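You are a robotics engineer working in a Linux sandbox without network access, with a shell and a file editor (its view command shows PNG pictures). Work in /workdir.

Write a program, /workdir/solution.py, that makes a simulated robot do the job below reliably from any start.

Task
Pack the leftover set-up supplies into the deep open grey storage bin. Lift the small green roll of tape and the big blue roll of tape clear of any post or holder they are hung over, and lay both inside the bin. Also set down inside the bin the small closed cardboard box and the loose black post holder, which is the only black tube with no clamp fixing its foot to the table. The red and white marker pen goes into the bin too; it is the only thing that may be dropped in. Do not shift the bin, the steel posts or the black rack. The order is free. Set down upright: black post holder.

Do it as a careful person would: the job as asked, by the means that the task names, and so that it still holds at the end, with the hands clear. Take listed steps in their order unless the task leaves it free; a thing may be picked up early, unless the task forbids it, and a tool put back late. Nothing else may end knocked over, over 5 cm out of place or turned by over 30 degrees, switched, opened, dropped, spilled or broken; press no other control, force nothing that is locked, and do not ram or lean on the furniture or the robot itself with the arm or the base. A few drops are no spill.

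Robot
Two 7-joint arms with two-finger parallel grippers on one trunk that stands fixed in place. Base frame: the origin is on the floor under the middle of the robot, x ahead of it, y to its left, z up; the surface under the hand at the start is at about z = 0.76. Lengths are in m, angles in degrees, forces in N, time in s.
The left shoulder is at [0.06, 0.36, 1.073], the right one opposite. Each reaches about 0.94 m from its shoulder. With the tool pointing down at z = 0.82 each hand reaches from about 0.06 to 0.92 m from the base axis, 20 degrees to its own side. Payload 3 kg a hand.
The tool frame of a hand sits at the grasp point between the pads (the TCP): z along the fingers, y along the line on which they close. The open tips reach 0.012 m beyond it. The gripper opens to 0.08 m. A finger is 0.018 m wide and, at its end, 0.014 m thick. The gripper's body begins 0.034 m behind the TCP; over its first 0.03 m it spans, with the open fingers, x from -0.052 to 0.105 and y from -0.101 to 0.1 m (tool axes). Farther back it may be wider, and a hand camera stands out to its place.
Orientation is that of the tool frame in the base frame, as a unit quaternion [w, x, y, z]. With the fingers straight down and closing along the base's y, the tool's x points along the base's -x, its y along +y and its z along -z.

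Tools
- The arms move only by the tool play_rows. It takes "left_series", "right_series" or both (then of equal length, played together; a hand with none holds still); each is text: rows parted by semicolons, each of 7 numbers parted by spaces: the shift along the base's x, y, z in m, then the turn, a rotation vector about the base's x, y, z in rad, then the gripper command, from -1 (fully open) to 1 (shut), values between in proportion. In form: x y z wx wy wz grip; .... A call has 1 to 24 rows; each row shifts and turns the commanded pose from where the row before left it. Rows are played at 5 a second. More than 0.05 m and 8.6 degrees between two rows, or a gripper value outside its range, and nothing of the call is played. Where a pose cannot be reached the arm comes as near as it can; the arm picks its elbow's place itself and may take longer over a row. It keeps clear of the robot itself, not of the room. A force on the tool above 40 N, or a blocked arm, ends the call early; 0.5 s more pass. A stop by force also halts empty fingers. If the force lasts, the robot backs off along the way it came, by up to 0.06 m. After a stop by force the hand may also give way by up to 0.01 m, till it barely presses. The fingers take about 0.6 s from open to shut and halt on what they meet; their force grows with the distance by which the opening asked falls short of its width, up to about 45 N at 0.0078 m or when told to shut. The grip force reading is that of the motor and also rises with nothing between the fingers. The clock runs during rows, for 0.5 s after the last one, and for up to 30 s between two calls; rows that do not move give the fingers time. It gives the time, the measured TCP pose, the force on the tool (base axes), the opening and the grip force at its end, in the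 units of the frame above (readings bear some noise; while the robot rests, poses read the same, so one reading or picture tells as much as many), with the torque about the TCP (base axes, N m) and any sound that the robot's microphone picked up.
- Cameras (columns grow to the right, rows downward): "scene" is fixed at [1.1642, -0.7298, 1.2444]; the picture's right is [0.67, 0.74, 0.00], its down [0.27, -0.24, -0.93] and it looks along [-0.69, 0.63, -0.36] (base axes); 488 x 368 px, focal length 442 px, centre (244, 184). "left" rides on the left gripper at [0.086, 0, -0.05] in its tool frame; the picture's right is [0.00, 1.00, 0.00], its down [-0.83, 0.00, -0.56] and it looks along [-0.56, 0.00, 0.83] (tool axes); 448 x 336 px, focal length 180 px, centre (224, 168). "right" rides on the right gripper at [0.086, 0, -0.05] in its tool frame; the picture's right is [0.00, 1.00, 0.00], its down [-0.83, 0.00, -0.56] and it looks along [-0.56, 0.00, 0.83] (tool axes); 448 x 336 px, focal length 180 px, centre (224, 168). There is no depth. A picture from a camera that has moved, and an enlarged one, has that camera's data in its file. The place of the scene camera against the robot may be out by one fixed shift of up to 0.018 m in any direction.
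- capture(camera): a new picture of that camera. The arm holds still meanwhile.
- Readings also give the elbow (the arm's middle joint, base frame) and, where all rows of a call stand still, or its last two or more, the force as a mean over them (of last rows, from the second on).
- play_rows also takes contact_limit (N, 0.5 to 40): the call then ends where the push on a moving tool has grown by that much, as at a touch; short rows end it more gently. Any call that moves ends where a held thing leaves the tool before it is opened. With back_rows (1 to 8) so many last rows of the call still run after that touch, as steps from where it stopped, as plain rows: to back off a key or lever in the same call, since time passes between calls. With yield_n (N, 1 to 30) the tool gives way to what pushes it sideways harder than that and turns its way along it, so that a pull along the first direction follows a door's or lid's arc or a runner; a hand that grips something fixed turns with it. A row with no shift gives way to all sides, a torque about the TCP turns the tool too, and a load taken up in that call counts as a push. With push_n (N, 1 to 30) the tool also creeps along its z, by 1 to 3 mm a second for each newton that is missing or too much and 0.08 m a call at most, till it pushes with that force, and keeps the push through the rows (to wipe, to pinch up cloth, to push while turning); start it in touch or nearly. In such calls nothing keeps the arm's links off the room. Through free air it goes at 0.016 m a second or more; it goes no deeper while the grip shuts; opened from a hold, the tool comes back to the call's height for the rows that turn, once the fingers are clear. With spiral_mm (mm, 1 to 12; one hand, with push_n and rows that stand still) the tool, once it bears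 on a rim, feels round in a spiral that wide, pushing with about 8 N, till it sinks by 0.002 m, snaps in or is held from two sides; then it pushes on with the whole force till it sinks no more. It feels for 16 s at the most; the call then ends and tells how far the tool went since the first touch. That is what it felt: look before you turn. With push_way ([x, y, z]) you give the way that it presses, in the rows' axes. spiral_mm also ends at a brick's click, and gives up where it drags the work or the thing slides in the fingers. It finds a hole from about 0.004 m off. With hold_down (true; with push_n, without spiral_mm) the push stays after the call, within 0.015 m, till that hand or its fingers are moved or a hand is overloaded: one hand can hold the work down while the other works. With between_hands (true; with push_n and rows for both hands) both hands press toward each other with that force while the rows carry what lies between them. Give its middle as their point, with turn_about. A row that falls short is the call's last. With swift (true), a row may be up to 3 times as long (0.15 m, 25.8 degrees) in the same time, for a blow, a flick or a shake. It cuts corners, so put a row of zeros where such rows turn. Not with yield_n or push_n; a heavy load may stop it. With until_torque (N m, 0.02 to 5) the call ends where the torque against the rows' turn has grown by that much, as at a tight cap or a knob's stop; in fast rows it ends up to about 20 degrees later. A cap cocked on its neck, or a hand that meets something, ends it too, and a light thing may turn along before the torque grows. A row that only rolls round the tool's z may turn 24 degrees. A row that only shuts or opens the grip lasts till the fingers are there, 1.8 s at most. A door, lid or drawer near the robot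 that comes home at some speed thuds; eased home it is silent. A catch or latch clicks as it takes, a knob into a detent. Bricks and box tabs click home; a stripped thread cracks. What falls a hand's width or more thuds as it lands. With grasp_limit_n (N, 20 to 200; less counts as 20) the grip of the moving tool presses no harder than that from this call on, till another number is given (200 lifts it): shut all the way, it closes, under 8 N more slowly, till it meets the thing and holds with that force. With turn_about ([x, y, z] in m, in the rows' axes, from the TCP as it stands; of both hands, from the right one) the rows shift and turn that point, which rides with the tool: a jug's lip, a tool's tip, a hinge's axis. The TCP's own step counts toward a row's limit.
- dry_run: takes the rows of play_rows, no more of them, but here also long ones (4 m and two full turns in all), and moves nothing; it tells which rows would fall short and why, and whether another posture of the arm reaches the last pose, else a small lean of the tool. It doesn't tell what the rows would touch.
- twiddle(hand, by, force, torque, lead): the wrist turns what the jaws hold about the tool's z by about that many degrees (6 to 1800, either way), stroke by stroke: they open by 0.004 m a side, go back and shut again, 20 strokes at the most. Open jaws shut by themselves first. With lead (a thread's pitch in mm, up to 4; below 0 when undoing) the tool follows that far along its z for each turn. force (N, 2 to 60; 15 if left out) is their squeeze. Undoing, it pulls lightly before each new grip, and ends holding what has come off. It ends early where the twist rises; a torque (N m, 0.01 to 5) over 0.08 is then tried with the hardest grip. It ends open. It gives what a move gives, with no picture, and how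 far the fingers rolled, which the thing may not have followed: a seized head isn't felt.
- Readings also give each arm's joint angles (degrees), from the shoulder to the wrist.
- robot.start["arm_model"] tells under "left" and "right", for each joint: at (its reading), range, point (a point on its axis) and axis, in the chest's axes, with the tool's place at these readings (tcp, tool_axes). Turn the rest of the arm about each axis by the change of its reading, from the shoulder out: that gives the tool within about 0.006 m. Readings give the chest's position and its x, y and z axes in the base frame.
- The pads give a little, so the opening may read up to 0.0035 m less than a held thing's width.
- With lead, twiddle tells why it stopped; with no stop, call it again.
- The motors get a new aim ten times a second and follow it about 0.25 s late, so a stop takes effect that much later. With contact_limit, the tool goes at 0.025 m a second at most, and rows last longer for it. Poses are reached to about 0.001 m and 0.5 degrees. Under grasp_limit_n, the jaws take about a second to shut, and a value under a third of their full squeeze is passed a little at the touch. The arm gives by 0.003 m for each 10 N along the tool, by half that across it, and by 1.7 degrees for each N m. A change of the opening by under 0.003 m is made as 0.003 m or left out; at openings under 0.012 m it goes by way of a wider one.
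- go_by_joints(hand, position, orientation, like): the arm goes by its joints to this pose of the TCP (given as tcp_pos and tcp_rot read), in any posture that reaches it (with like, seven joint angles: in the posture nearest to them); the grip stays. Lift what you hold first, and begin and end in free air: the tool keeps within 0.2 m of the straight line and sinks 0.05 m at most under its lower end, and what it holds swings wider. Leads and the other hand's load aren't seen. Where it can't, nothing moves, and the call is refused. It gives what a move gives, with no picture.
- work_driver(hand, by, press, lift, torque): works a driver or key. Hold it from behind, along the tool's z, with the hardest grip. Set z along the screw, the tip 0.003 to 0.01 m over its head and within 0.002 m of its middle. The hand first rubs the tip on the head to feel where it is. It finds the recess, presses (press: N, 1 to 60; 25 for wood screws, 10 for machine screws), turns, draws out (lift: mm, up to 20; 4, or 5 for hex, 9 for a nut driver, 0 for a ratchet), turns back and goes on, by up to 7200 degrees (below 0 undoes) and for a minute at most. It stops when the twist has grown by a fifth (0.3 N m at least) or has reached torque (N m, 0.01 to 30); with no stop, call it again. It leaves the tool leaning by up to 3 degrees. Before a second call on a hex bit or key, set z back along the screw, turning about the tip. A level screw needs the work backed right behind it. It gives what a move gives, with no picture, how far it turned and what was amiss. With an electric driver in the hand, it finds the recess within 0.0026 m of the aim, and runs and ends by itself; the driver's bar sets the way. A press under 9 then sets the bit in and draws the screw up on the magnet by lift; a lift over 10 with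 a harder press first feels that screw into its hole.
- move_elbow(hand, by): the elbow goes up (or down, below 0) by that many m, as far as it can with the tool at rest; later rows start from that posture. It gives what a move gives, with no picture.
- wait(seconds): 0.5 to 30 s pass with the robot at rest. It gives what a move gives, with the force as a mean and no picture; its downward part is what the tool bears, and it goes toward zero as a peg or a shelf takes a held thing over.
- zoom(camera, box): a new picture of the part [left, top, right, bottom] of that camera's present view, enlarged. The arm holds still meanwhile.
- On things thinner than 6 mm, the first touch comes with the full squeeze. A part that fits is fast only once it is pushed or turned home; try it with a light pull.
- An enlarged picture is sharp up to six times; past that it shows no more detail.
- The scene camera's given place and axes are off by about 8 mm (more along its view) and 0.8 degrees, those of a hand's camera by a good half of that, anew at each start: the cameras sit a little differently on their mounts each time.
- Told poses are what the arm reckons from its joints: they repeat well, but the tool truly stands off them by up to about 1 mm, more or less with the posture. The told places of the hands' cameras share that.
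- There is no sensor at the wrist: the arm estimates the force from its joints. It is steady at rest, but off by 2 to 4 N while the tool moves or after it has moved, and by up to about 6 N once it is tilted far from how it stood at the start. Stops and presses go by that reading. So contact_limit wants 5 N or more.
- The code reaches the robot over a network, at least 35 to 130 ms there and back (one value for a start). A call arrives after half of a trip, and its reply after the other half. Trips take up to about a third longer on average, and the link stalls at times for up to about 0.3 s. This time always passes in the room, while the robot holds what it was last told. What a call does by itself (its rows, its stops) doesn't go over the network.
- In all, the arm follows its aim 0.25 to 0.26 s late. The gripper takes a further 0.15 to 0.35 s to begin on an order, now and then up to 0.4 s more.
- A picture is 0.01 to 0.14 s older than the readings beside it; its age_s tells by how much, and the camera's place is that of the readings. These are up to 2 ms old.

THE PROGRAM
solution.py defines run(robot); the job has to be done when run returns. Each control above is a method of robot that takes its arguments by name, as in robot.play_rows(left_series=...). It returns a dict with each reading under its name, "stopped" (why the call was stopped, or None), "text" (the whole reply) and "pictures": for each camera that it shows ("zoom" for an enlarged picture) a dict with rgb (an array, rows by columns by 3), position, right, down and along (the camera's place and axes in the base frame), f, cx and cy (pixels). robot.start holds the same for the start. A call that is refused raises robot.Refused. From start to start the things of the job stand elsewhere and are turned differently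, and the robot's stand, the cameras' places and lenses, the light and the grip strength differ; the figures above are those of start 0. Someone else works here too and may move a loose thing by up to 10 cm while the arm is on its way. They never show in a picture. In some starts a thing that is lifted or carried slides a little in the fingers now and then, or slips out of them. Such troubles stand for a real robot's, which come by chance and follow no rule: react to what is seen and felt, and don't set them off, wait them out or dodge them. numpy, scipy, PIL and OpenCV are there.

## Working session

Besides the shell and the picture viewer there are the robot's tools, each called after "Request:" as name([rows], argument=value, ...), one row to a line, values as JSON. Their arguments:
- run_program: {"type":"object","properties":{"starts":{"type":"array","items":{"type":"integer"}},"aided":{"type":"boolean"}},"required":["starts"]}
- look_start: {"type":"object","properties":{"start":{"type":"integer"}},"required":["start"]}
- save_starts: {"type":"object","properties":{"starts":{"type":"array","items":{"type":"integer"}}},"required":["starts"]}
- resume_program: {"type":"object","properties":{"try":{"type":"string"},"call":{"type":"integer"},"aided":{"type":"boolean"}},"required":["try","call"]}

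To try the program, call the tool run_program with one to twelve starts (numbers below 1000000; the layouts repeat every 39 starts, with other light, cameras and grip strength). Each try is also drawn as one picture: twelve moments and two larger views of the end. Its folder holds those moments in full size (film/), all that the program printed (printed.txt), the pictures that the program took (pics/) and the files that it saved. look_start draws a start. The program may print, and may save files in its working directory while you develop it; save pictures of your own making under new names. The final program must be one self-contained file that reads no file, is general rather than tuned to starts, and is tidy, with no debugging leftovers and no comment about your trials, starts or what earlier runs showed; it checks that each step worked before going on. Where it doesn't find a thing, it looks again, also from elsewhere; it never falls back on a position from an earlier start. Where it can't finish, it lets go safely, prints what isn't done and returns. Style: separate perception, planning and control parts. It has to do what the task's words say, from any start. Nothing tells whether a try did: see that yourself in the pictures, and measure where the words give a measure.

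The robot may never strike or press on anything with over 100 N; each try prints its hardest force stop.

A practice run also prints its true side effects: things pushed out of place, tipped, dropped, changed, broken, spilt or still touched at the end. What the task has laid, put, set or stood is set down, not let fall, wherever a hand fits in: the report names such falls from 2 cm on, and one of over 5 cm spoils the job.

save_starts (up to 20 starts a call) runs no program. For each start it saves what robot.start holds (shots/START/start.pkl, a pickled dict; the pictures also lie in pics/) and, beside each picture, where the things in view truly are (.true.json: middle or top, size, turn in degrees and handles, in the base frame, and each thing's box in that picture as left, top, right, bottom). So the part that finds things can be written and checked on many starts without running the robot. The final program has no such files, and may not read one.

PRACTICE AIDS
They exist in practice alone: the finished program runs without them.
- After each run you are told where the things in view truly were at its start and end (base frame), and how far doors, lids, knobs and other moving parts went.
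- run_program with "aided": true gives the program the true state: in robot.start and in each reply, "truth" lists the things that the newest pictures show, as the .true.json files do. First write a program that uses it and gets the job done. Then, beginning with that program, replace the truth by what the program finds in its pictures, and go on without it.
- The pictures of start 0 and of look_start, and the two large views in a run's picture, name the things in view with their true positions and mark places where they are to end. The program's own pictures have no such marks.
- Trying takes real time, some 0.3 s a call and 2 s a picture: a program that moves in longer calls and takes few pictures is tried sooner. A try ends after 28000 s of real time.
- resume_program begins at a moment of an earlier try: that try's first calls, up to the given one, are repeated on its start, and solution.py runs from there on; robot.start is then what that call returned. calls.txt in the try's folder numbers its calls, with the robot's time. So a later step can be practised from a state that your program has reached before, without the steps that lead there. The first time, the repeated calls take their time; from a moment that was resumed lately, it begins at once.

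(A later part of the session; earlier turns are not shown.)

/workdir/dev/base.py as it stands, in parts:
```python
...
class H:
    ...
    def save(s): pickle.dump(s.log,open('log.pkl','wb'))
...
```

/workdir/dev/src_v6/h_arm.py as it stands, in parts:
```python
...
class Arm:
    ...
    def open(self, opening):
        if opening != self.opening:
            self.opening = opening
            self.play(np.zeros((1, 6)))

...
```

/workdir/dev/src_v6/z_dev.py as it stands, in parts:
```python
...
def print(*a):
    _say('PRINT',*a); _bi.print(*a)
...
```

```bash
cd /workdir; cut -c1-260 runs/034_start1023/calls.txt | tail -120
```

```text
184 324.4 s play_rows
185 326.0 s play_rows
186 327.3 s go_by_joints
187 327.4 s capture
188 329.2 s go_by_joints
189 330.9 s go_by_joints
190 331.1 s capture
191 332.9 s go_by_joints
192 335.1 s go_by_joints
193 335.2 s capture
194 341.0 s go_by_joints
195 342.9 s go_by_joints
196 344.8 s go_by_joints
197 346.2 s go_by_joints
198 347.5 s go_by_joints
199 349.0 s go_by_joints
200 349.1 s capture
201 351.0 s go_by_joints
202 352.8 s go_by_joints
203 352.9 s capture
204 354.9 s go_by_joints
205 357.1 s go_by_joints
206 357.1 s capture
207 359.8 s go_by_joints
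208 361.0 s play_rows
209 364.9 s play_rows
210 365.0 s capture
211 367.3 s play_rows
212 367.4 s capture
213 368.5 s play_rows
214 370.9 s play_rows
215 371.8 s play_rows
216 375.6 s play_rows
217 377.3 s play_rows
218 378.7 s play_rows
219 378.8 s capture
220 381.0 s go_by_joints
221 382.5 s go_by_joints
222 382.6 s capture
223 384.1 s play_rows
224 387.4 s play_rows
225 390.8 s play_rows
226 391.8 s play_rows
227 393.6 s play_rows
228 395.7 s play_rows
229 396.7 s play_rows
230 399.0 s go_by_joints
231 399.1 s capture
232 401.5 s go_by_joints
233 403.4 s go_by_joints
234 403.4 s capture
235 405.5 s go_by_joints
236 407.4 s go_by_joints
237 407.5 s capture
238 413.0 s go_by_joints
239 414.3 s go_by_joints
240 416.2 s go_by_joints
241 417.8 s go_by_joints
242 417.9 s capture
243 419.7 s go_by_joints
244 421.4 s go_by_joints
245 421.5 s capture
246 423.6 s go_by_joints
247 426.0 s go_by_joints
248 426.1 s capture
249 429.2 s play_rows
250 432.0 s go_by_joints
251 434.4 s go_by_joints
252 435.6 s play_rows
253 440.7 s play_rows
254 440.8 s capture
255 442.9 s play_rows
256 443.0 s capture
257 444.2 s play_rows
258 446.0 s play_rows
259 448.6 s play_rows
260 450.4 s play_rows
261 452.6 s go_by_joints
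262 452.6 s capture
263 454.5 s go_by_joints
264 456.2 s go_by_joints
265 456.3 s capture
266 458.4 s go_by_joints
267 460.8 s go_by_joints
268 460.9 s capture
269 464.3 s play_rows
270 465.6 s go_by_joints
271 466.7 s play_rows
272 471.9 s play_rows
273 471.9 s capture
274 474.1 s play_rows
275 474.1 s capture
276 475.0 s play_rows
277 476.6 s play_rows
278 477.6 s play_rows
279 481.3 s play_rows
280 483.1 s play_rows
281 484.8 s play_rows
282 484.9 s capture
283 487.4 s go_by_joints
284 489.1 s go_by_joints
285 489.2 s capture
286 491.2 s play_rows
287 494.3 s play_rows
288 495.5 s play_rows
289 497.3 s play_rows
290 499.0 s play_rows
291 500.4 s play_rows
292 502.1 s go_by_joints
293 504.0 s go_by_joints
294 504.1 s capture
295 506.2 s go_by_joints
296 508.0 s go_by_joints
297 508.1 s capture
298 509.9 s go_by_joints
299 511.6 s go_by_joints
300 511.7 s capture
301 516.6 s go_by_joints
302 518.0 s go_by_joints
303 519.3 s go_by_joints
```

View /workdir/runs/034_start1023/film.png

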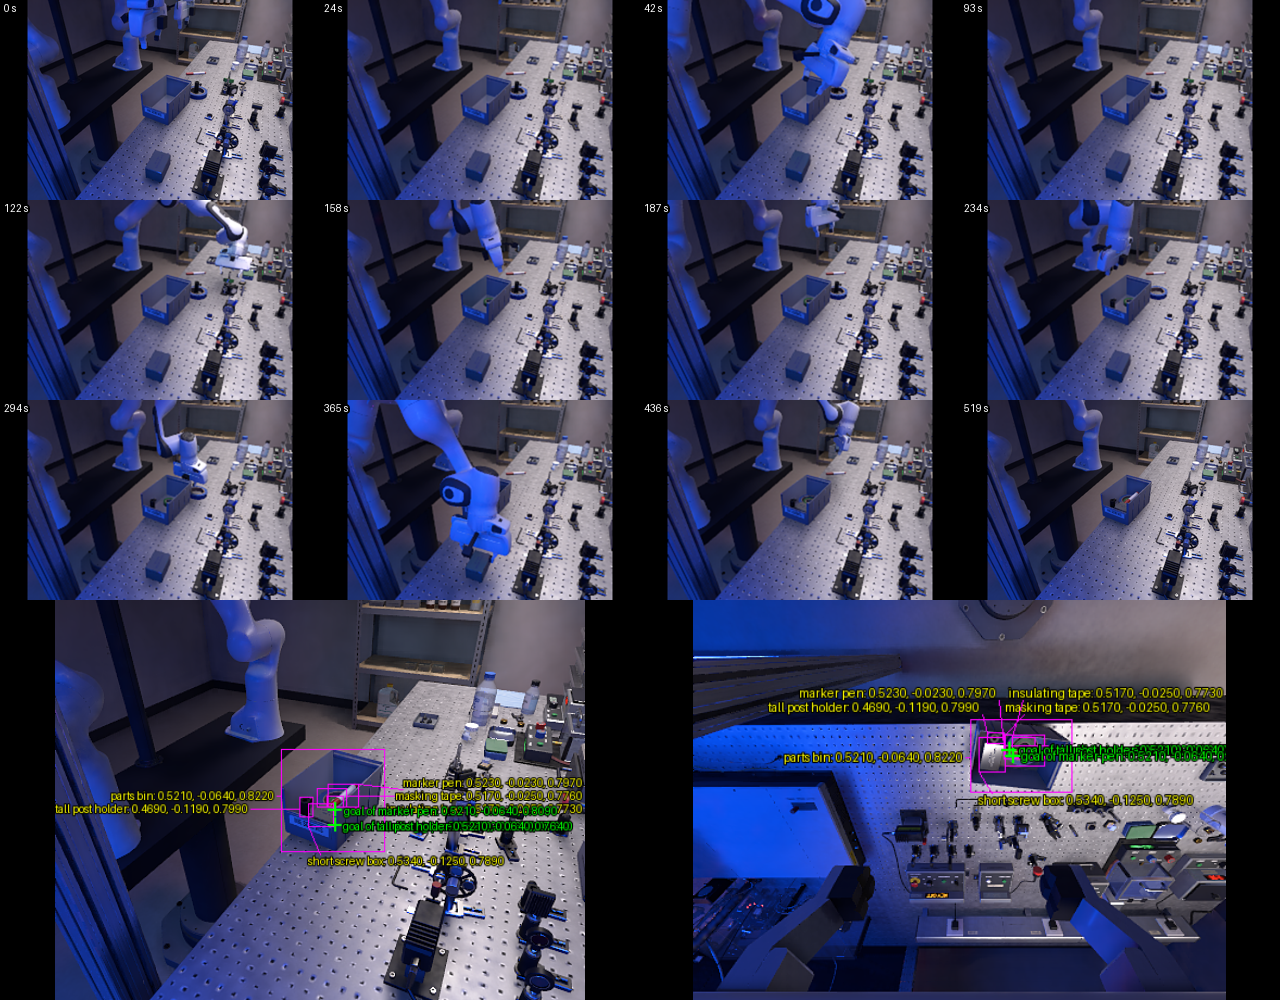

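```bash
cd /workdir; cat dev/src/i_job.py; ls runs/034_start1023/pics | tail -40
```

```text
# ======================================================================================
# Control: the job
# ======================================================================================

SURVEY = {"left": [(0.48, 0.24, 0, 10), (0.5, 0.04, 0, 28), (0.66, 0.06, -80, 25), (0.68, 0.26, -160, 25),
                   (0.64, 0.46, -80, 12), (0.48, 0.46, -10, 28)],
          "right": [(0.48, -0.06, 0, 10), (0.66, -0.08, 80, 25), (0.76, -0.26, 160, 20), (0.66, -0.3, 90, 32),
                    (0.6, -0.28, 10, 28)]}
SQUEEZE = {BOX: 25}
ATTEMPTS = 8


@contextmanager
def attempt(subject):
    """Report a setback and go on."""
    try:
        yield
    except Setback as reason:
        print(f"{subject}: {reason}")


class Job:
    def __init__(self, robot):
        self.robot, self.scene, self.busy, self.missed = robot, Scene(), None, {}
        self.arms = {hand: Arm(robot, hand) for hand in SIDE}
        self.planner = Planner(self.scene, {hand: arm.kinematics for hand, arm in self.arms.items()})

    def run(self):
        self.survey()
        self.scene.doubts[BIN] = self.scene.poses.get(BIN, frame(PARK["right"][:3, 3]))[:3, 3]
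        for shape in 2 * SUPPLIES:
            self.pack(shape)
        for hand, arm in self.arms.items():
            with attempt(f"{hand} arm"):
                arm.park()
        left_over = [shape.name for shape in SUPPLIES if not self.scene.packed(shape)]
        print("Not done: " + ", ".join(left_over) if left_over else "Everything is in the bin.")

    def use(self, hand):
        """The arm to work with, once the other one is out of its way."""
        for other, arm in self.arms.items():
            if other != hand:
                arm.park()
        self.busy = hand
        return self.arms[hand]

    def survey(self):
        views = {hand: [arm.view(self.robot.start)] for hand, arm in self.arms.items()}
        with attempt("survey"):
            if self.arms["left"].pose[1, 3] < 0.15:
                self.arms["left"].park()
        for hand, arm in self.arms.items():
            for x, y, yaw, tilt in SURVEY[hand]:
                with attempt("survey"):
                    self.use(hand).travel(frame((x, y, 0.28), aim(yaw, tilt)))
                    views[hand].append(arm.view())
            arm.mounting = calibrate(views[hand])
            self.place_pillar(table_edge(views["left"]))
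        self.scene.survey(views["left"] + views["right"])
        self.place_pillar(self.scene.clutter.edge)

    def place_pillar(self, edge):
        for arm in self.arms.values():
            arm.kinematics.place_pillar(edge, self.scene.poses.get(POST))

    def look_round(self, point):
        """Views of a point from three sides, by the arm that takes them more easily."""
        looks = [self.planner.look(hand, point * (1, 1, 0), arm.pose) for hand, arm in self.arms.items()]
        look = min(looks, key=lambda option: option.cost + 2 * (option.hand != self.busy))
        if look.hand is None:
            return []
        arm = self.use(look.hand)
        arm.rise()
        arm.open(OPEN)
        views = []
        for tool in look.tools:
            arm.travel(tool)
            views.append(arm.view())
        return views

    def locate(self, shape):
        """Look for a thing where it should be, then all over the table; tells whether it was found."""
        scene, best = self.scene, Sighting()
        first = scene.doubts.setdefault(shape, scene.poses.get(shape, PARK["left"])[:3, 3])
        sweep = vec(*grid(scene.clutter.edge + np.array([0.12, 0.32]), [-0.5, -0.2, 0.1, 0.4], 0))
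        for point in [first] if scene.in_bin(shape) else [first, *sweep[np.argsort(norm(sweep - first))]]:
            views = self.look_round(point)
            found = scene.find(shape, views, point)
            best = clearest(best, found)
            if scene.is_sure(shape, found):
                break
        if best.match < GOOD_MATCH[shape]:
            return False
        if best is not found or norm((best.pose[:3, 3] - point)[:2]) > 0.05:
            scene.poses[shape], point = best.pose, best.pose[:3, 3]
            views = self.look_round(point)
            found = scene.find(shape, views, point)
        if not scene.accept(shape, found):
            return False
        scene.note_clutter(views)
        if scene.in_bin(shape) and shape is not BIN:
            scene.review(shape, views)
        return True

    def pack(self, shape):
        scene, shifts = self.scene, 2
        for _ in range(ATTEMPTS):
            with attempt(shape.name):
                if scene.packed(shape) or BIN in scene.doubts and not self.locate(BIN):
                    return
                if not self.locate(shape) or scene.packed(shape):
                    return
                pick = self.planner.pick(shape)
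                if pick.cramped and shifts > 0 and (self.drag if shape is BOX else self.turn)(shape):
                    shifts -= 1
                elif pick.hand is None:
                    return
                else:
                    self.deliver(self.pick_up(shape, pick))

    def approach(self, arm, shape, tool):
        """Come down on a thing, looking on the way whether it is still there. One that was missed like this,
        and then found again in the same place, is merely hidden from the hand's camera."""
        pose, lowest = self.scene.poses[shape], max(0.045 - tool[2, :3] @ CAMERA_AT, 0)
        hidden = shape in self.missed and apart(self.missed[shape], pose) < 0.005
        arm.travel(at_height(tool, CRUISE))
        arm.move(at_height(tool, max(ABOVE_ALL, tool[2, 3] + lowest + 0.05) + 0.02))
        for height in (lowest + 0.035, lowest):
            free = arm.feel(shifted(tool, height * UP))
            shift = np.zeros(3) if hidden else self.scene.drift(shape, arm.view())
            if shift is None:
                self.missed[shape] = pose
                raise Setback("it is not to be seen where it was")
            if not free:
                break
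        if not (free and arm.feel(shifted(tool, shift / 2))):
            self.planner.failures.append(tool)
            raise Setback("the hand met something on its way down")

    def turn(self, shape):
        """Turn a rod where it lies; tells whether there was a way to."""
        pick = self.planner.turn(shape)
        if pick.cramped:
            return False
        arm = self.use(pick.hand)
        arm.open(opening_for(pick.width))
        self.approach(arm, shape, pick.tool)
        arm.shut(20)
        arm.open(opening_for(pick.width))
        return True

    def drag(self, shape):
        """Draw a thing out of a tight spot; tells whether there was a way to."""
        drag = self.planner.drag(shape)
        if drag.hand is None:
            return False
        arm = self.use(drag.hand)
        arm.open(DRAG_GAP)
        self.approach(arm, shape, drag.tool)
        self.scene.doubts[shape] = self.scene.poses[shape][:3, 3] + drag.shift
        arm.move(arm.pose, push_n=6, push_way=[0, 0, -1])
        arm.move(shifted(arm.pose, drag.shift), 0.005, push_n=6, push_way=[0, 0, -1])
        return True

    def pick_up(self, shape, pick):
        scene, arm = self.scene, self.use(pick.hand)
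        arm.open(opening_for(pick.width))
        self.approach(arm, shape, pick.tool)
        arm.shut(SQUEEZE.get(shape, 200))
        if not -0.005 < arm.gap - pick.width < (0.017 if shape is HOLDER else 0.005):
            arm.open(opening_for(pick.width))
            self.planner.failures.append(pick.tool)
            raise Setback("the fingers did not close on it")
        return Load(arm, shape, scene.poses[shape])

    def lift(self, load):
        """Lift it straight off whatever it hangs over."""
        scene, arm = self.scene, load.arm
        unhook = np.zeros(3)
        if scene.hung(load.shape):
            unhook = 0.003 * unit((scene.poses[POST] - load.pose)[:3, 3] * (1, 1, 0))
        del scene.poses[load.shape]
        for shift in (unhook + 0.006 * UP, 0.075 * UP):
            if not arm.feel(shifted(arm.pose, shift), 10):
                raise Setback(arm.reading["stopped"])
        arm.rise()

    def deliver(self, load):
        """Set a thing down in the bin; failing that, on the table for a new grip, or where it came from."""
        onto_side = [partial(self.onto_table, lying=True)] * (load.shape is HOLDER)
        for step in (self.into_bin, self.onto_table, *onto_side, self.put_back):
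            with attempt(load.shape.name):
                step(load)
                return
            self.scene.doubts[load.shape] = load.pose[:3, 3]
            if not load.arm.holds(doubtful=True):
                return
        load.release()

    def into_bin(self, load):
        self.lift(load)
        if not load.look(load.arm.view()):
            raise Setback("it cannot be made out between the fingers")
        self.set_down(load, self.planner.in_bin)
        middle = (self.scene.poses[load.shape] + self.scene.poses[BIN])[:3, 3] / 2
        self.scene.settle(load.shape, self.look_round(middle))

    def onto_table(self, load, lying=False):
        self.set_down(load, partial(self.planner.on_table, lying=lying), lying)

    def put_back(self, load):
        if norm((load.arm.pose - load.taken_at)[:2, 3]) > 0.01:
            load.arm.travel(at_height(load.taken_at, CRUISE))
        load.arm.feel(load.taken_at)
        self.scene.doubts[load.shape] = load.pose[:3, 3]
        load.release()

    def set_down(self, load, choose, lying=False):
        """Lower a thing to the place that choose picks, and let go once it is seen to be there."""
        arm, shape = load.arm, load.shape
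        for slack in (0.003, 0.003, 0.004, 0.005, 0.006):
            place = choose(arm.hand, shape, load.pose, arm.pose, arm.gap)
            if place.cost > REGRIP_COST:
                break
            planned = place.tool @ load.held
            arm.travel(at_height(place.tool, CRUISE))
            view = arm.view()
            seen = load.look(view)
            if apart(place.tool @ load.held, planned) > slack:
                continue
            if seen and self.scene.drift(BIN, view) is not None:
                arm.move(place.over, 0.02)
            arm.feel(shifted(place.tool, -0.003 * UP * (shape is HOLDER)))
            load.check()
            if apart(load.pose, planned) < (0.016 if lying else 2 * slack):
                self.scene.poses[shape], self.scene.doubts[shape] = place.rest, place.rest[:3, 3]
                return load.release(place.opening)
            self.planner.failures.append(place.tool)
            arm.rise()
        raise Setback("it cannot be set down there as it is held")


def run(robot):
    Job(robot).run()
253_right.json
253_right.png
256_right.json
256_right.png
266_right.json
266_right.png
269_right.json
269_right.png
272_right.json
272_right.png
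278_left.json
278_left.png
281_left.json
281_left.png
284_left.json
284_left.png
291_left.json
291_left.png
293_left.json
293_left.png
299_left.json
299_left.png
302_left.json
302_left.png
306_left.json
306_left.png
311_left.json
311_left.png
313_left.json
313_left.png
320_left.json
320_left.png
324_left.json
324_left.png
333_left.json
333_left.png
336_left.json
336_left.png
339_left.json
339_left.png
```

```bash
cd /workdir; cat dev/src/h_arm.py; python - <<'E'
from PIL import Image
import json
d='runs/034_start1023/pics/'
names=['291','293','299','311','313','320']
W=Image.new('RGB',(448*3,336*2))
for i,n in enumerate(names):
    W.paste(Image.open(d+n+'_left.png'),(448*(i%3),336*(i//3)))
    j=json.load(open(d+n+'_left.json')); print(n,{k:j[k] for k in j if k in('position','along','right')})
W.save('dev/v/m.png')
E
```

```text
# ======================================================================================
# Control: one arm and what it holds
# ======================================================================================

PARK = {"left": frame((0.36, 0.36, 0.6), aim(0)), "right": frame((0.36, -0.22, 0.6), aim(0))}


class Setback(Exception):
    """A step did not work out."""


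class Arm:
    def __init__(self, robot, hand):
        self.robot, self.hand, self.reading = robot, hand, robot.start
        self.kinematics = Kinematics(robot.start, hand)
        self.opening, self.mounting = OPEN, np.zeros(6)

    @property
    def pose(self):
        rotation = Rotation.from_quat(np.roll(self.reading[self.hand + "_tcp_rot"], -1)).as_matrix()
        return frame(self.reading[self.hand + "_tcp_pos"] - TABLE, rotation)

    @property
    def gap(self):
        return self.reading[self.hand + "_finger_gap"]

    def view(self, reply=None):
        picture = (reply or self.robot.capture(camera=self.hand))["pictures"][self.hand]
        return View(picture, self.pose, self.gap).mount(self.mounting)

    def play(self, steps, **options):
        """Play shifts and turns; tells whether all of them were played."""
        rows = np.c_[steps, np.full(len(steps), np.clip(1 - 2 * self.opening / OPEN, -1, 1))]
        for part in np.array_split(rows, (len(rows) + 23) // 24):
            series = ";".join(" ".join(f"{value:.6f}" for value in row) for row in part)
            self.reading = self.robot.play_rows(**{self.hand + "_series": series}, **options)
            if self.reading["stopped"]:
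                return False
        return True

    def steps_to(self, goal, step):
        twist = twist_to(goal, self.pose)
        count = int(max(norm(twist[:3]) / step, np.degrees(norm(twist[3:])) / 6)) + 1
        return np.tile(twist / count, (count, 1))

    def move(self, goal, step=0.03, **options):
        """Go straight to a pose."""
        if not self.play(self.steps_to(goal, step), **options):
            raise Setback(self.reading["stopped"])

    def feel(self, goal, force=6):
        """Go slowly to a pose and stop at a touch; tells whether there was none."""
        return self.play(self.steps_to(goal, 0.005), contact_limit=force)

    def rise(self):
        """Go straight up, slowly at first, until the hand is above everything on the table."""
        climb = CRUISE - self.pose[2, 3]
        if climb > 0.1:
            self.move(shifted(self.pose, 0.03 * UP), 0.006)
        if climb > 0.005:
            self.move(at_height(self.pose, CRUISE), 0.02)

    def hop(self, goal, joints):
        """Go to a pose close by, in a given posture; tells whether nothing stopped the arm."""
        try:
            self.reading = self.robot.go_by_joints(
                hand=self.hand, position=list(goal[:3, 3] + TABLE), like=list(joints),
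                orientation=list(np.roll(Rotation.from_matrix(goal[:3, :3]).as_quat(), 1)))
        except self.robot.Refused:
            self.play(self.steps_to(goal, 0.03))
        return not self.reading["stopped"]

    def travel(self, goal):
        """Go to a pose above everything on the table. A blocked arm backs out and keeps wider of the pillar."""
        if norm(twist_to(goal, self.pose) * (1, 1, 0, 0.1, 0.1, 0.1)) < 0.015 and self.pose[2, 3] > ABOVE_ALL:
            return self.move(goal)
        self.rise()
        for waypoint in self.kinematics.route(self.pose, goal):
            origin, joints = self.pose, self.reading[self.hand + "_joint angles"]
            if not self.hop(waypoint, self.kinematics.joints(waypoint, joints)):
                setback = Setback(self.reading["stopped"])
                if "blocked" in self.reading["stopped"]:
                    self.kinematics.caution += 0.01
                    self.hop(origin, joints)
                raise setback
        if apart(self.pose, goal) > 0.01:
            raise Setback("the hand fell short")

    def park(self):
        if apart(self.pose, PARK[self.hand]) > 0.02:
            self.travel(PARK[self.hand])

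    def open(self, opening):
        if opening != self.opening:
            self.opening = opening
            self.play(np.zeros((1, 6)))

    def shut(self, force):
        self.opening = 0.0
        self.play(np.zeros((3, 6)), grasp_limit_n=force)

    def holds(self, doubtful=False):
        """Whether something is between the shut fingers; in doubt, once these have had time to close."""
        if self.opening > 0:
            return False
        if doubtful or self.reading["stopped"]:
            self.reading = self.robot.wait(seconds=1.5)
        return self.gap > 0.008


class Load:
    """A thing between an arm's fingers. held is its pose in the tool's axes, and taken_at
    the tool's pose when it was picked up."""

    def __init__(self, arm, shape, pose):
        self.arm, self.shape, self.taken_at, self.held = arm, shape, arm.pose, inverse(arm.pose) @ pose

    @property
    def pose(self):
        return self.arm.pose @ self.held

    def check(self):
        if not self.arm.holds():
            raise Setback("it has slipped out of the fingers")

    def look(self, view):
        """See how it lies in the hand now; tells whether it could be made out."""
        self.check()
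        seen = in_hand(self.shape, view, self.held)
        if seen is not None:
            self.held = seen if apart(seen, self.held) > 0.005 else nudged(self.held, twist_to(seen, self.held) / 2)
        return seen is not None

    def release(self, opening=None):
        self.arm.open(opening or min(self.arm.gap + RELEASE, OPEN))
        self.arm.rise()
291 {'position': [0.4817, 0.3438, 0.8779], 'right': [-0.5361, 0.8442, -0.0038], 'along': [0.3138, 0.1951, -0.9293]}
293 {'position': [0.4812, 0.3426, 0.8435], 'right': [-0.5361, 0.8442, 0.0053], 'along': [0.3099, 0.2027, -0.9289]}
299 {'position': [0.5661, 0.2542, 1.065], 'right': [-0.9849, -0.1733, -0.0008], 'along': [-0.0479, 0.2771, -0.9597]}
311 {'position': [0.6171, 0.4287, 0.8571], 'right': [0.532, -0.8468, 0.0064], 'along': [-0.4845, -0.3106, -0.8177]}
313 {'position': [0.6162, 0.4291, 0.823], 'right': [0.5387, -0.8425, -0.0016], 'along': [-0.4802, -0.3055, -0.8223]}
320 {'position': [0.6161, 0.4282, 1.039], 'right': [0.5311, -0.8473, -0.003], 'along': [-0.4896, -0.304, -0.8173]}
```

View /workdir/dev/v/m.png

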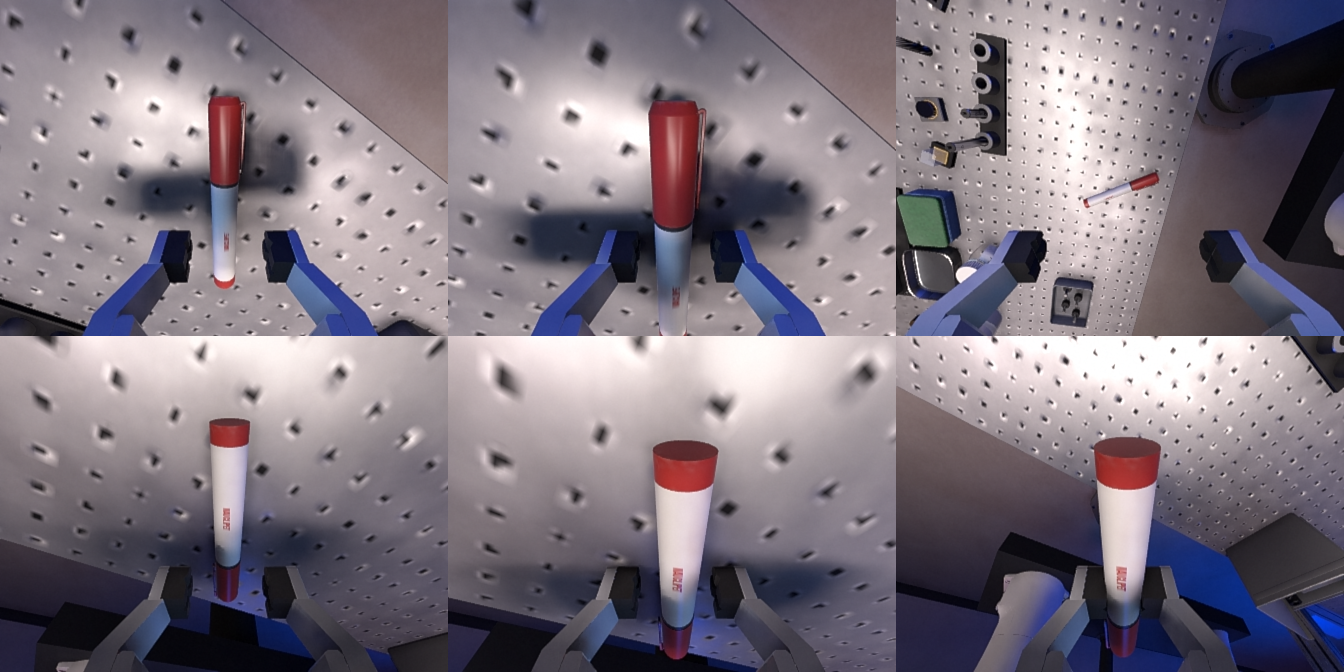

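```bash
cd /workdir; cp solution.py dev/final_v6.py; cat > solution.py <<'E'
def run(robot):
    print(robot.start["text"])
    for k in range(3):
        r = robot.wait(seconds=1)
        print(r["text"])
E
cat dev/src/f_kin.py
```

```text
# ======================================================================================
# Planning: how an arm stands
# ======================================================================================

@dataclass
class Posture:
    """spare: reach left over; twist: turn of the forearm; bend: angle between forearm and tool; roll: last
    joint, from mid-range; room: distance from the pillar; low: height of the forearm's lowest point."""
    spare: np.ndarray
    twist: np.ndarray
    bend: np.ndarray
    roll: np.ndarray
    elbow: np.ndarray
    room: np.ndarray
    low: np.ndarray

    def strain(self):
        """Nothing for an easy posture, infinite for one that the arm cannot take."""
        limits = ((self.spare, 0.04, 0.012, 1), (self.twist, 70, 95, 2), (self.bend, 28, 14, 1),
                  (np.abs(self.roll), 130, 152, 1), (self.room, 0.04, 0.008, 3), (self.low, 0.14, 0.105, 4))
        shares = [(ramp(value, easy, utmost), weight) for value, easy, utmost, weight in limits]
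        return sum(np.where(share < 1, weight * share, np.inf) for share, weight in shares)


class Kinematics:
    """One arm with its elbow up. The right elbow points inward, away from the pillar that stands
    before the table's right corner."""

    def __init__(self, start, hand):
        self.model = model = {key: np.array(value) for key, value in start["arm_model"][hand].items()}
        self.side, self.elbow_heading = SIDE[hand], {"left": None, "right": 31.0}[hand]
        self.points = points = model["point"] + start["chest position"] - TABLE
        self.tool = frame(model["tcp"] + start["chest position"] - TABLE, model["tool_axes"].T)
        self.shoulder = points[1]
        self.upper, self.fore = norm(points[3] - points[1]), norm(points[5] - points[3])
        self.crook = np.arccos(abs(model["axis"][4] @ unit(points[5] - points[3])))
        self.upper_crook = np.arccos(abs(model["axis"][2] @ unit(points[3] - points[1])))
        to_tool = self.tool[:3, 3] - points[5]
        self.length = abs(to_tool @ model["axis"][6])
        self.offset = np.sqrt(to_tool @ to_tool - self.length ** 2)
        self.roll_middle = model["range"][6].mean()
        self.pillar, self.caution = np.array([(0.175, -1.0), (0.455, -0.44)]), 0.0

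    def place_pillar(self, edge, post=None):
        """Narrow down where the pillar stands, from the table's edge and the post that is screwed to the table."""
        self.pillar[:, 0] = edge - 0.187, edge - 0.103
        if post is not None:
            self.pillar[1, 1] = post[1, 3] - 0.87

    def posture(self, poses):
        """How the arm stands at each of these tool poses."""
        x, y, z, position = np.moveaxis(poses[..., :3, :], -1, 0)
        flange = position - self.length * z - self.shoulder
        forearm, swivel = unit(flange * (1, 1, 0)), 0.0
        for _ in range(8):
            outward = unit(forearm - dot(forearm, z)[..., None] * z)
            wrist = flange - self.offset * outward
            span, along = norm(wrist)[..., None], unit(wrist)
            cosine = (span ** 2 + self.fore ** 2 - self.upper ** 2) / (2 * span * self.fore)
            corner = np.arccos(np.clip(cosine, -1, 0.9999))
            middle, radius = span - self.fore * np.cos(corner), self.fore * np.sin(corner)
            leftward = unit(np.cross(UP, along))
            upward = np.cross(along, leftward)
            if self.elbow_heading is not None:
                aside = turned(self.elbow_heading)[:, 1:2]
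                upper_arm = along / np.tan(np.arctan2(radius, middle) + self.upper_crook) + np.cos(swivel) * upward
                sine = -(upper_arm @ aside) / (leftward @ aside)
                swivel = np.arcsin(np.clip(sine, -0.5, 0.5))
            across = np.cos(swivel) * upward + np.sin(swivel) * leftward
            forearm = np.cos(corner + self.crook) * along - np.sin(corner + self.crook) * across
        roll = -self.side * heading(vec(-dot(outward, x), dot(outward, y)))
        elbow = middle * along + radius * across
        hinge, knuckle = np.cross(along, across), unit(np.cross(forearm, z))
        housing, palm = elbow + 0.075 * hinge, flange + (self.length - 0.08) * z
        arm = [(0.058, 0.5 * elbow), (0.058, 0.8 * elbow),
               (0.04, housing - 0.018 * along), (0.04, housing + 0.018 * along),
               (0.052, (housing + wrist - 0.28 * forearm) / 2), (0.05, wrist + 0.08 * knuckle),
               *[(0.06, wrist - back * forearm) for back in (0.28, 0.21, 0.14, 0.07, 0)]]
        hand = [(0.065, flange - 0.02 * z), (0.08, flange + 0.08 * z),
                (0.045, palm + 0.07 * y), (0.045, palm - 0.07 * y), (0.035, palm + 0.085 * x)]
        return Posture(spare=self.upper + self.fore - span[..., 0], twist=angle(-hinge, knuckle),
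                       bend=angle(forearm, z), roll=wrap(roll - self.roll_middle),
                       elbow=self.shoulder + elbow, room=self.room(arm + hand),
                       low=self.shoulder[2] + np.min([place[..., 2] - radius for radius, place in arm], 0))

    def room(self, balls):
        """Distance from the pillar of the nearest of some balls, each a radius and a place from the shoulder."""
        radii, places = zip(*balls)
        places = (np.stack(places, -2) + self.shoulder)[..., :2]
        return (norm(places - places.clip(*self.pillar)) - radii).min(-1) - self.caution

    def bearing(self, pose):
        return heading(pose[..., :3, 3] - self.shoulder)

    def joints(self, pose, present):
        """Joint angles to ask for at one tool pose. With the upper arm plumb, the first and third joints share
        any turn; the first is then asked back, lest its housing swing round against the pillar."""
        posture, inward = self.posture(pose), -self.side * self.bearing(pose)
        first = inward if self.elbow_heading is None else self.elbow_heading
        seed = np.array([first, 25, inward - first, 100, 0, posture.bend, posture.roll + self.roll_middle])

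        def misfit(angles):
            turns = unit(self.model["axis"]) * np.radians(angles - self.model["at"])[:, None]
            links = [np.eye(4)]
            for point, rotation in zip(self.points, Rotation.from_rotvec(turns).as_matrix()):
                links.append(links[-1] @ frame(point - rotation @ point, rotation))
            elbow = carry(links[3], self.points[3:4])[0]
            return np.r_[(links[7] @ self.tool - pose)[:3].ravel(), 0.3 * (elbow - posture.elbow),
                         4e-4 * (angles[0] - first), 2e-5 * (angles - seed)]

        low, high = self.model["range"].T
        angles = least_squares(misfit, np.clip(seed, low + 1, high - 1), bounds=(low, high), x_scale=30, max_nfev=60).x
        exchange = np.array([1, 0, -1, 0, 0, 0, 0])
        return angles - exchange * np.clip(exchange @ (present - angles) / 2, 0, 8) * ramp(abs(angles[1]), 12, 6)

    def within_reach(self, poses):
        shortfall = np.maximum(0.03 - self.posture(poses).spare, 0)
        return shifted(poses, unit((self.shoulder - poses[..., :3, 3]) * (1, 1, 0)) * shortfall[..., None])

    def stopover(self, poses):
        """Where a hand that is steeply tilted at these poses stands up to travel, its last joint still in range."""
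        upright, roll = nearly_upright(poses), self.posture(poses).roll
        limit = np.maximum(np.abs(roll), 135)
        roll = roll + wrap(self.posture(upright).roll - roll)
        yaw = self.side * (roll.clip(-limit, limit) - roll)
        return self.within_reach(frame(upright[..., :3, 3], turned(yaw) @ upright[..., :3, :3]))

    def route(self, start, goal):
        """Waypoints from start to goal, the hand turning the way that the last joint allows."""
        ends = self.stopover(np.stack([start, goal]))
        first, last = angles_of(ends)
        turn = np.diff(self.side * self.posture(ends).roll + self.bearing(ends))[0]
        last[0] = first[0] + turn + wrap(last[0] - first[0] - turn)
        count = 4 * int(max(norm(goal[:3, 3] - start[:3, 3]) / 0.22, abs(last[0] - first[0]) / 90) + 1) + 1
        path = frame(np.linspace(start[:3, 3], goal[:3, 3], count), aim(*np.linspace(first, last, count).T))
        path, detour = self.within_reach(path), np.zeros(count)
        for _ in range(10):
            detour += 0.03 * (self.posture(shifted(path, vec(0, detour, 0))).room < 0.015)
        path = shifted(path, vec(0, ndimage.maximum_filter1d(detour, 3), 0))
        close = (self.posture(path).room < 0.04) | (detour > 0)
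        stops = ndimage.maximum_filter1d(close, 3) | (np.arange(count) % 4 == 0)
        stops[[0, -1]] = apart(ends[0], start) > 0.005, apart(ends[1], goal) > 0.005
        return [*path[stops], goal]
```

Request:
resume_program(try="034_start1023", call=257)

```text
start 1023: the program ran to its end; ended at 449 s after 3 calls; force stops 1, the hardest at 40 N; side effects: none; picture: runs/035_start1023/film.png
truly, at the start (base frame, m): masking tape middle [0.62, 0.133, 0.772], turned -90.0 degrees; parts bin top [0.521, -0.064, 0.764], turned -7.0 degrees; short screw box middle [0.638, -0.42, 0.785], turned -88.0 degrees; insulating tape middle [0.76, 0.335, 0.784], turned -90.0 degrees; tall post holder middle [0.615, 0.15, 0.795], turned -90.0 degrees; marker pen middle [0.542, 0.381, 0.769], turned -148.0 degrees; parts bin middle [0.521, -0.064, 0.822], turned -7.0 degrees; upper mirror knob middle [0.767, 0.118, 0.862], turned to 0.0 degrees (shut 0.0, open 120.0); lower mirror knob middle [0.791, 0.142, 0.828], turned to 0.0 degrees (shut 0.0, open 120.0); beam shutter middle [0.81, -0.342, 0.865], slid to 0.0 (shut 0.0, open 0.025); short optical post middle [0.76, 0.29, 0.791], turned -90.0 degrees; long optical post middle [0.76, 0.329, 0.803], turned -90.0 degrees; hex key middle [0.735, -0.19, 0.762], turned -90.0 degrees; filter wheel middle [0.834, -0.268, 0.845], turned to 0.0 degrees (shut 0.0, open 270.0); waveplate lever middle [0.814, -0.079, 0.854], turned to -0.0 degrees (shut 0.0, open 46.0); post rack middle [0.76, 0.27, 0.773], turned -90.0 degrees
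truly, at the end (base frame, m): masking tape middle [0.517, -0.025, 0.776], turned -7.0 degrees; parts bin top [0.521, -0.064, 0.764], turned -7.0 degrees; short screw box middle [0.534, -0.125, 0.789], turned -8.0 degrees; insulating tape middle [0.517, -0.025, 0.773], turned 156.0 degrees; tall post holder middle [0.469, -0.119, 0.799], turned 6.0 degrees; marker pen middle [0.542, 0.381, 0.769], turned -148.0 degrees; parts bin middle [0.521, -0.064, 0.822], turned -7.0 degrees; long optical post middle [0.76, 0.329, 0.803], turned -90.0 degrees; short optical post middle [0.76, 0.29, 0.791], turned -90.0 degrees; thumbscrew middle [0.612, 0.614, 0.775], turned -90.0 degrees; post rack middle [0.76, 0.27, 0.773], turned -90.0 degrees; thumbscrew middle [0.588, 0.637, 0.775], turned -90.0 degrees; screw tray middle [0.6, 0.65, 0.771], turned -90.0 degrees; thumbscrew middle [0.612, 0.66, 0.775], turned -90.0 degrees; crystal jar middle [0.77, 0.56, 0.786], turned -90.0 degrees; lid middle [0.77, 0.56, 0.81], turned -90.0 degrees
truly, parts that move: upper mirror knob turns from 0 (shut) to 120 (open) degrees: 0 at the start, 0 to 0 on the way, 0 at the end; lower mirror knob turns from 0 (shut) to 120 (open) degrees: 0 at the start, 0 to 0 on the way, 0 at the end; beam shutter slides from 0 (shut) to 25 (open) mm: 0 at the start, 0 to 0 on the way, 0 at the end; filter wheel turns from 0 (shut) to 270 (open) degrees: 0 at the start, 0 to 0 on the way, 0 at the end; waveplate lever turns from 0 (shut) to 46 (open) degrees: -0 at the start, -0 to -0 on the way, -0 at the end; laser key switch turns from 0 (shut) to 90 (open) degrees: 0 at the start, 0 to 0 on the way, 0 at the end
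tool got
time_s: 445.8
left_tcp_pos: [0.5439, 0.3811, 0.7743]
left_tcp_rot: [-0.105, -0.276, 0.955, -0.032]
left_force: [-1.3, -2.2, 0.2]
left_mean force: [-1.27, -2.22, 0.31]
left_ft_torque: [0.11, -0.27, 0.1]
left_finger_gap: 0.0366
left_gripper_force: 0.0
left_joint angles: [-3.0, 26.8, -0.4, 130.8, 11.5, 33.9, 18.7]
left_elbow: [0.2759, 0.3721, 1.318]
right_tcp_pos: [0.3606, -0.2195, 1.3598]
right_tcp_rot: [-0.001, 0.0, 1.0, 0.0]
right_force: [-0.7, -1.8, 1.9]
right_mean force: [-0.55, -1.76, 1.8]
right_ft_torque: [0.11, -0.04, -0.01]
right_finger_gap: 0.08
right_gripper_force: 0.1
right_joint angles: [31.6, -33.1, -3.9, 107.2, -2.2, 105.9, 27.8]
right_elbow: [-0.0251, -0.4189, 1.3828]
chest position: [0.0001, -0.0001, 1.073]
chest axes: [[1.0, 0.0, 0.0], [0.0, 1.0, 0.0], [0.0, 0.0, 1.0]]
stops so far: 1, the hardest at 40 N
time_s: 447.3
left_tcp_pos: [0.544, 0.381, 0.7743]
left_tcp_rot: [-0.105, -0.276, 0.955, -0.032]
left_force: [-1.2, -2.2, 0.2]
left_mean force: [-1.27, -2.14, 0.28]
left_ft_torque: [0.11, -0.26, 0.1]
left_finger_gap: 0.0366
left_gripper_force: 0.1
left_joint angles: [-3.0, 26.8, -0.4, 130.8, 11.5, 33.9, 18.7]
left_elbow: [0.2759, 0.3721, 1.318]
right_tcp_pos: [0.3606, -0.2195, 1.3598]
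right_tcp_rot: [-0.001, 0.0, 1.0, 0.0]
right_force: [-0.5, -1.8, 1.8]
right_mean force: [-0.55, -1.77, 1.79]
right_ft_torque: [0.11, -0.02, -0.01]
right_finger_gap: 0.08
right_gripper_force: 0.0
right_joint angles: [31.6, -33.1, -3.9, 107.2, -2.2, 105.9, 27.8]
right_elbow: [-0.0251, -0.4189, 1.3828]
chest position: [0.0001, -0.0001, 1.073]
chest axes: [[1.0, 0.0, 0.0], [0.0, 1.0, 0.0], [0.0, 0.0, 1.0]]
stops so far: 1, the hardest at 40 N
time_s: 448.9
left_tcp_pos: [0.544, 0.381, 0.7743]
left_tcp_rot: [-0.105, -0.276, 0.955, -0.032]
left_force: [-1.3, -2.0, 0.2]
left_mean force: [-1.26, -2.14, 0.3]
left_ft_torque: [0.11, -0.28, 0.11]
left_finger_gap: 0.0366
left_gripper_force: 0.1
left_joint angles: [-3.0, 26.8, -0.4, 130.8, 11.5, 33.9, 18.7]
left_elbow: [0.2759, 0.3721, 1.318]
right_tcp_pos: [0.3606, -0.2195, 1.3598]
right_tcp_rot: [-0.001, 0.0, 1.0, 0.0]
right_force: [-0.5, -1.8, 1.7]
right_mean force: [-0.55, -1.76, 1.76]
right_ft_torque: [0.1, -0.02, 0.0]
right_finger_gap: 0.08
right_gripper_force: 0.1
right_joint angles: [31.6, -33.1, -3.9, 107.2, -2.2, 105.9, 27.8]
right_elbow: [-0.0251, -0.4189, 1.3828]
chest position: [0.0001, -0.0001, 1.073]
chest axes: [[1.0, 0.0, 0.0], [0.0, 1.0, 0.0], [0.0, 0.0, 1.0]]
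stops so far: 1, the hardest at 40 N
```

```bash
cd /workdir; head -30 runs/035_start1023/printed.txt; grep -n "def pick" -A75 dev/src/g_plan.py | head -220
```

```text
time_s: 444.2
left_tcp_pos: [0.544, 0.3809, 0.7743]
left_tcp_rot: [-0.105, -0.276, 0.955, -0.032]
left_force: [-1.0, -2.4, 0.4]
left_ft_torque: [0.11, -0.27, 0.1]
left_finger_gap: 0.0365
left_gripper_force: 0.0
left_joint angles: [-3.0, 26.8, -0.4, 130.8, 11.5, 33.9, 18.7]
left_elbow: [0.2759, 0.3721, 1.318]
right_tcp_pos: [0.3606, -0.2196, 1.3598]
right_tcp_rot: [-0.001, 0.0, 1.0, 0.0]
right_force: [-0.6, -1.7, 1.9]
right_ft_torque: [0.1, -0.03, -0.01]
right_finger_gap: 0.08
right_gripper_force: 0.1
right_joint angles: [31.6, -33.1, -3.9, 107.2, -2.2, 105.9, 27.8]
right_elbow: [-0.0251, -0.4189, 1.3828]
left joints allow a turn about the tool's z of: [270.0, -130.0]
chest position: [0.0001, -0.0001, 1.073]
chest axes: [[1.0, 0.0, 0.0], [0.0, 1.0, 0.0], [0.0, 0.0, 1.0]]
stops so far: 1, the hardest at 40 N
stopped in row 1 (left hand): the force on the tool changed by as much as was asked; the commanded pose now lies on the row's line, as far along as the tool got
time_s: 445.8
left_tcp_pos: [0.5439, 0.3811, 0.7743]
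left_tcp_rot: [-0.105, -0.276, 0.955, -0.032]
left_force: [-1.3, -2.2, 0.2]
left_mean force: [-1.27, -2.22, 0.31]
left_ft_torque: [0.11, -0.27, 0.1]
left_finger_gap: 0.0366
left_gripper_force: 0.0
340:    def picks(self, shape, grips_of):
341-        """All of some grips that the hands can take."""
342-        surround = Surround(self.scene, shape)
343-        tools, widths, costs = grips_of(shape, surround.pose)
344-        widths = np.broadcast_to(widths, costs.shape)
345-        costs = {hand: costs + np.abs(angles_of(tools)[:, 2]) / 10 + self.hardship(hand, tools) for hand in self.arms}
346-        for index in np.flatnonzero(np.isfinite(np.minimum(*costs.values()))):
347-            tool, width = tools[index], widths[index]
348-            if not surround.itself.blocks(tool, opening_for(width), 0.002):
349-                crowding = surround.crowding(tool, opening_for(width))
350-                for hand in self.arms:
351-                    yield Pick(costs[hand][index] + crowding, hand, tool, width, crowding > UNPROVEN_COST)
352-
353:    def pick(self, shape):
354-        """The hand and grip with which a thing is best picked up and then set down in the bin."""
355-        pose, best, tried = self.scene.poses[shape], Pick(), {}
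356-        terrain = self.terrain(self.scene.poses[BIN], shape)
357-        for pick in sorted(self.picks(shape, grips), key=lambda option: option.cost):
358-            if pick.cost + 1 >= best.cost:
359-                break
360-            held = inverse(pick.tool) @ pose
361-            key = pick.hand, *np.rint(held[:3, 3] / 0.002), *np.rint(np.abs(held[:3, 2]) * 20)
362-            if key not in tried:
363-                tried[key] = self.in_bin(pick.hand, shape, pose, pick.tool, pick.width, terrain).cost
364-            pick.cost += min(tried[key], REGRIP_COST)
365-            best = cheapest(best, pick)
366-        return best
367-
368-    def turn(self, shape):
369-        """How a rod that lies so that no hand fits across it is turned where it lies."""
370-        lies = shape in (HOLDER, MARKER) and slant(self.scene.poses[shape][:3, 2]) > 60
371-        return cheapest(Pick(), *self.picks(shape, turning_grips)) if lies else Pick()
372-
373-    def drag(self, shape):
374-        """How the fingertips, pressed on top of a thing that is hemmed in, draw it into the open."""
375-        surround, best = Surround(self.scene, shape), Drag()
376-        way, length = grid(np.arange(0, 360, 15), [0.03, 0.05, 0.07, 0.1])
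377-        shifts = turned(way)[..., 0] * length[:, None]
378-        costs = surround.rubbing(shifts[:, :2]) + length / 0.03
379-        costs += 20 * ramp(surround.suspected.room(shifts[:, :2], 0.06), 0.13, 0.03)
380-        costs[surround.pose[0, 3] + shifts[:, 0] < self.scene.clutter.edge + 0.04] = np.inf
381-        yaw, tilt = grid(np.arange(0, 360, 15), [0, 10, -10, 20])
382-        top = carry(surround.pose, shape.corners)[:, 2].max()
383-        tools = at_height(frame(surround.pose[:3, 3], aim(yaw, tilt)), top + 0.016)
384-        for index in np.argsort(costs)[:4]:
385-            ends = shifted(tools, shifts[index])
386-            crowding = [sum(surround.crowding(pose, DRAG_GAP) for pose in pair) for pair in zip(tools, ends)]
387-            for hand in self.arms:
388-                total = np.maximum(self.hardship(hand, tools), self.hardship(hand, ends)) + crowding + np.abs(tilt) / 10
389-                best = cheapest(best, Drag(costs[index] + total.min(), hand, tools[total.argmin()], shifts[index]))
390-        return best
391-
392-    def look(self, hand, point, start):
393-        """Three tool poses from which the hand's camera sees a point on the table from different sides."""
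394-        yaw, tilt, standoff = grid(np.arange(0, 360, 20), [8, 18, 28], [0.13, 0.08, 0.03, -0.03, -0.1])
395-        rotation = aim(yaw, tilt)
396-        position = point - turned(yaw)[..., 0] * standoff[:, None] - rotation @ CAMERA_AT
397-        tools = frame(vec(position[:, 0], position[:, 1], CRUISE), rotation)
398-        posture = self.arms[hand].posture(tools)
399-        costs = posture.strain() + (0.13 - standoff) / 0.05 + np.abs(tilt - 18) / 40
400-        chosen, total = [], 0
401-        for _ in range(3):
402-            chosen.append(costs.argmin())
403-            total += costs.min()
404-            costs = costs + 6 * ramp(np.abs(wrap(yaw - yaw[chosen[-1]])), 115, 40)
405-        chosen.sort(key=posture.roll.take, reverse=bool(self.arms[hand].posture(start).roll > 0))
406-        return cheapest(Look(), Look(total, hand, tools[chosen]))
```

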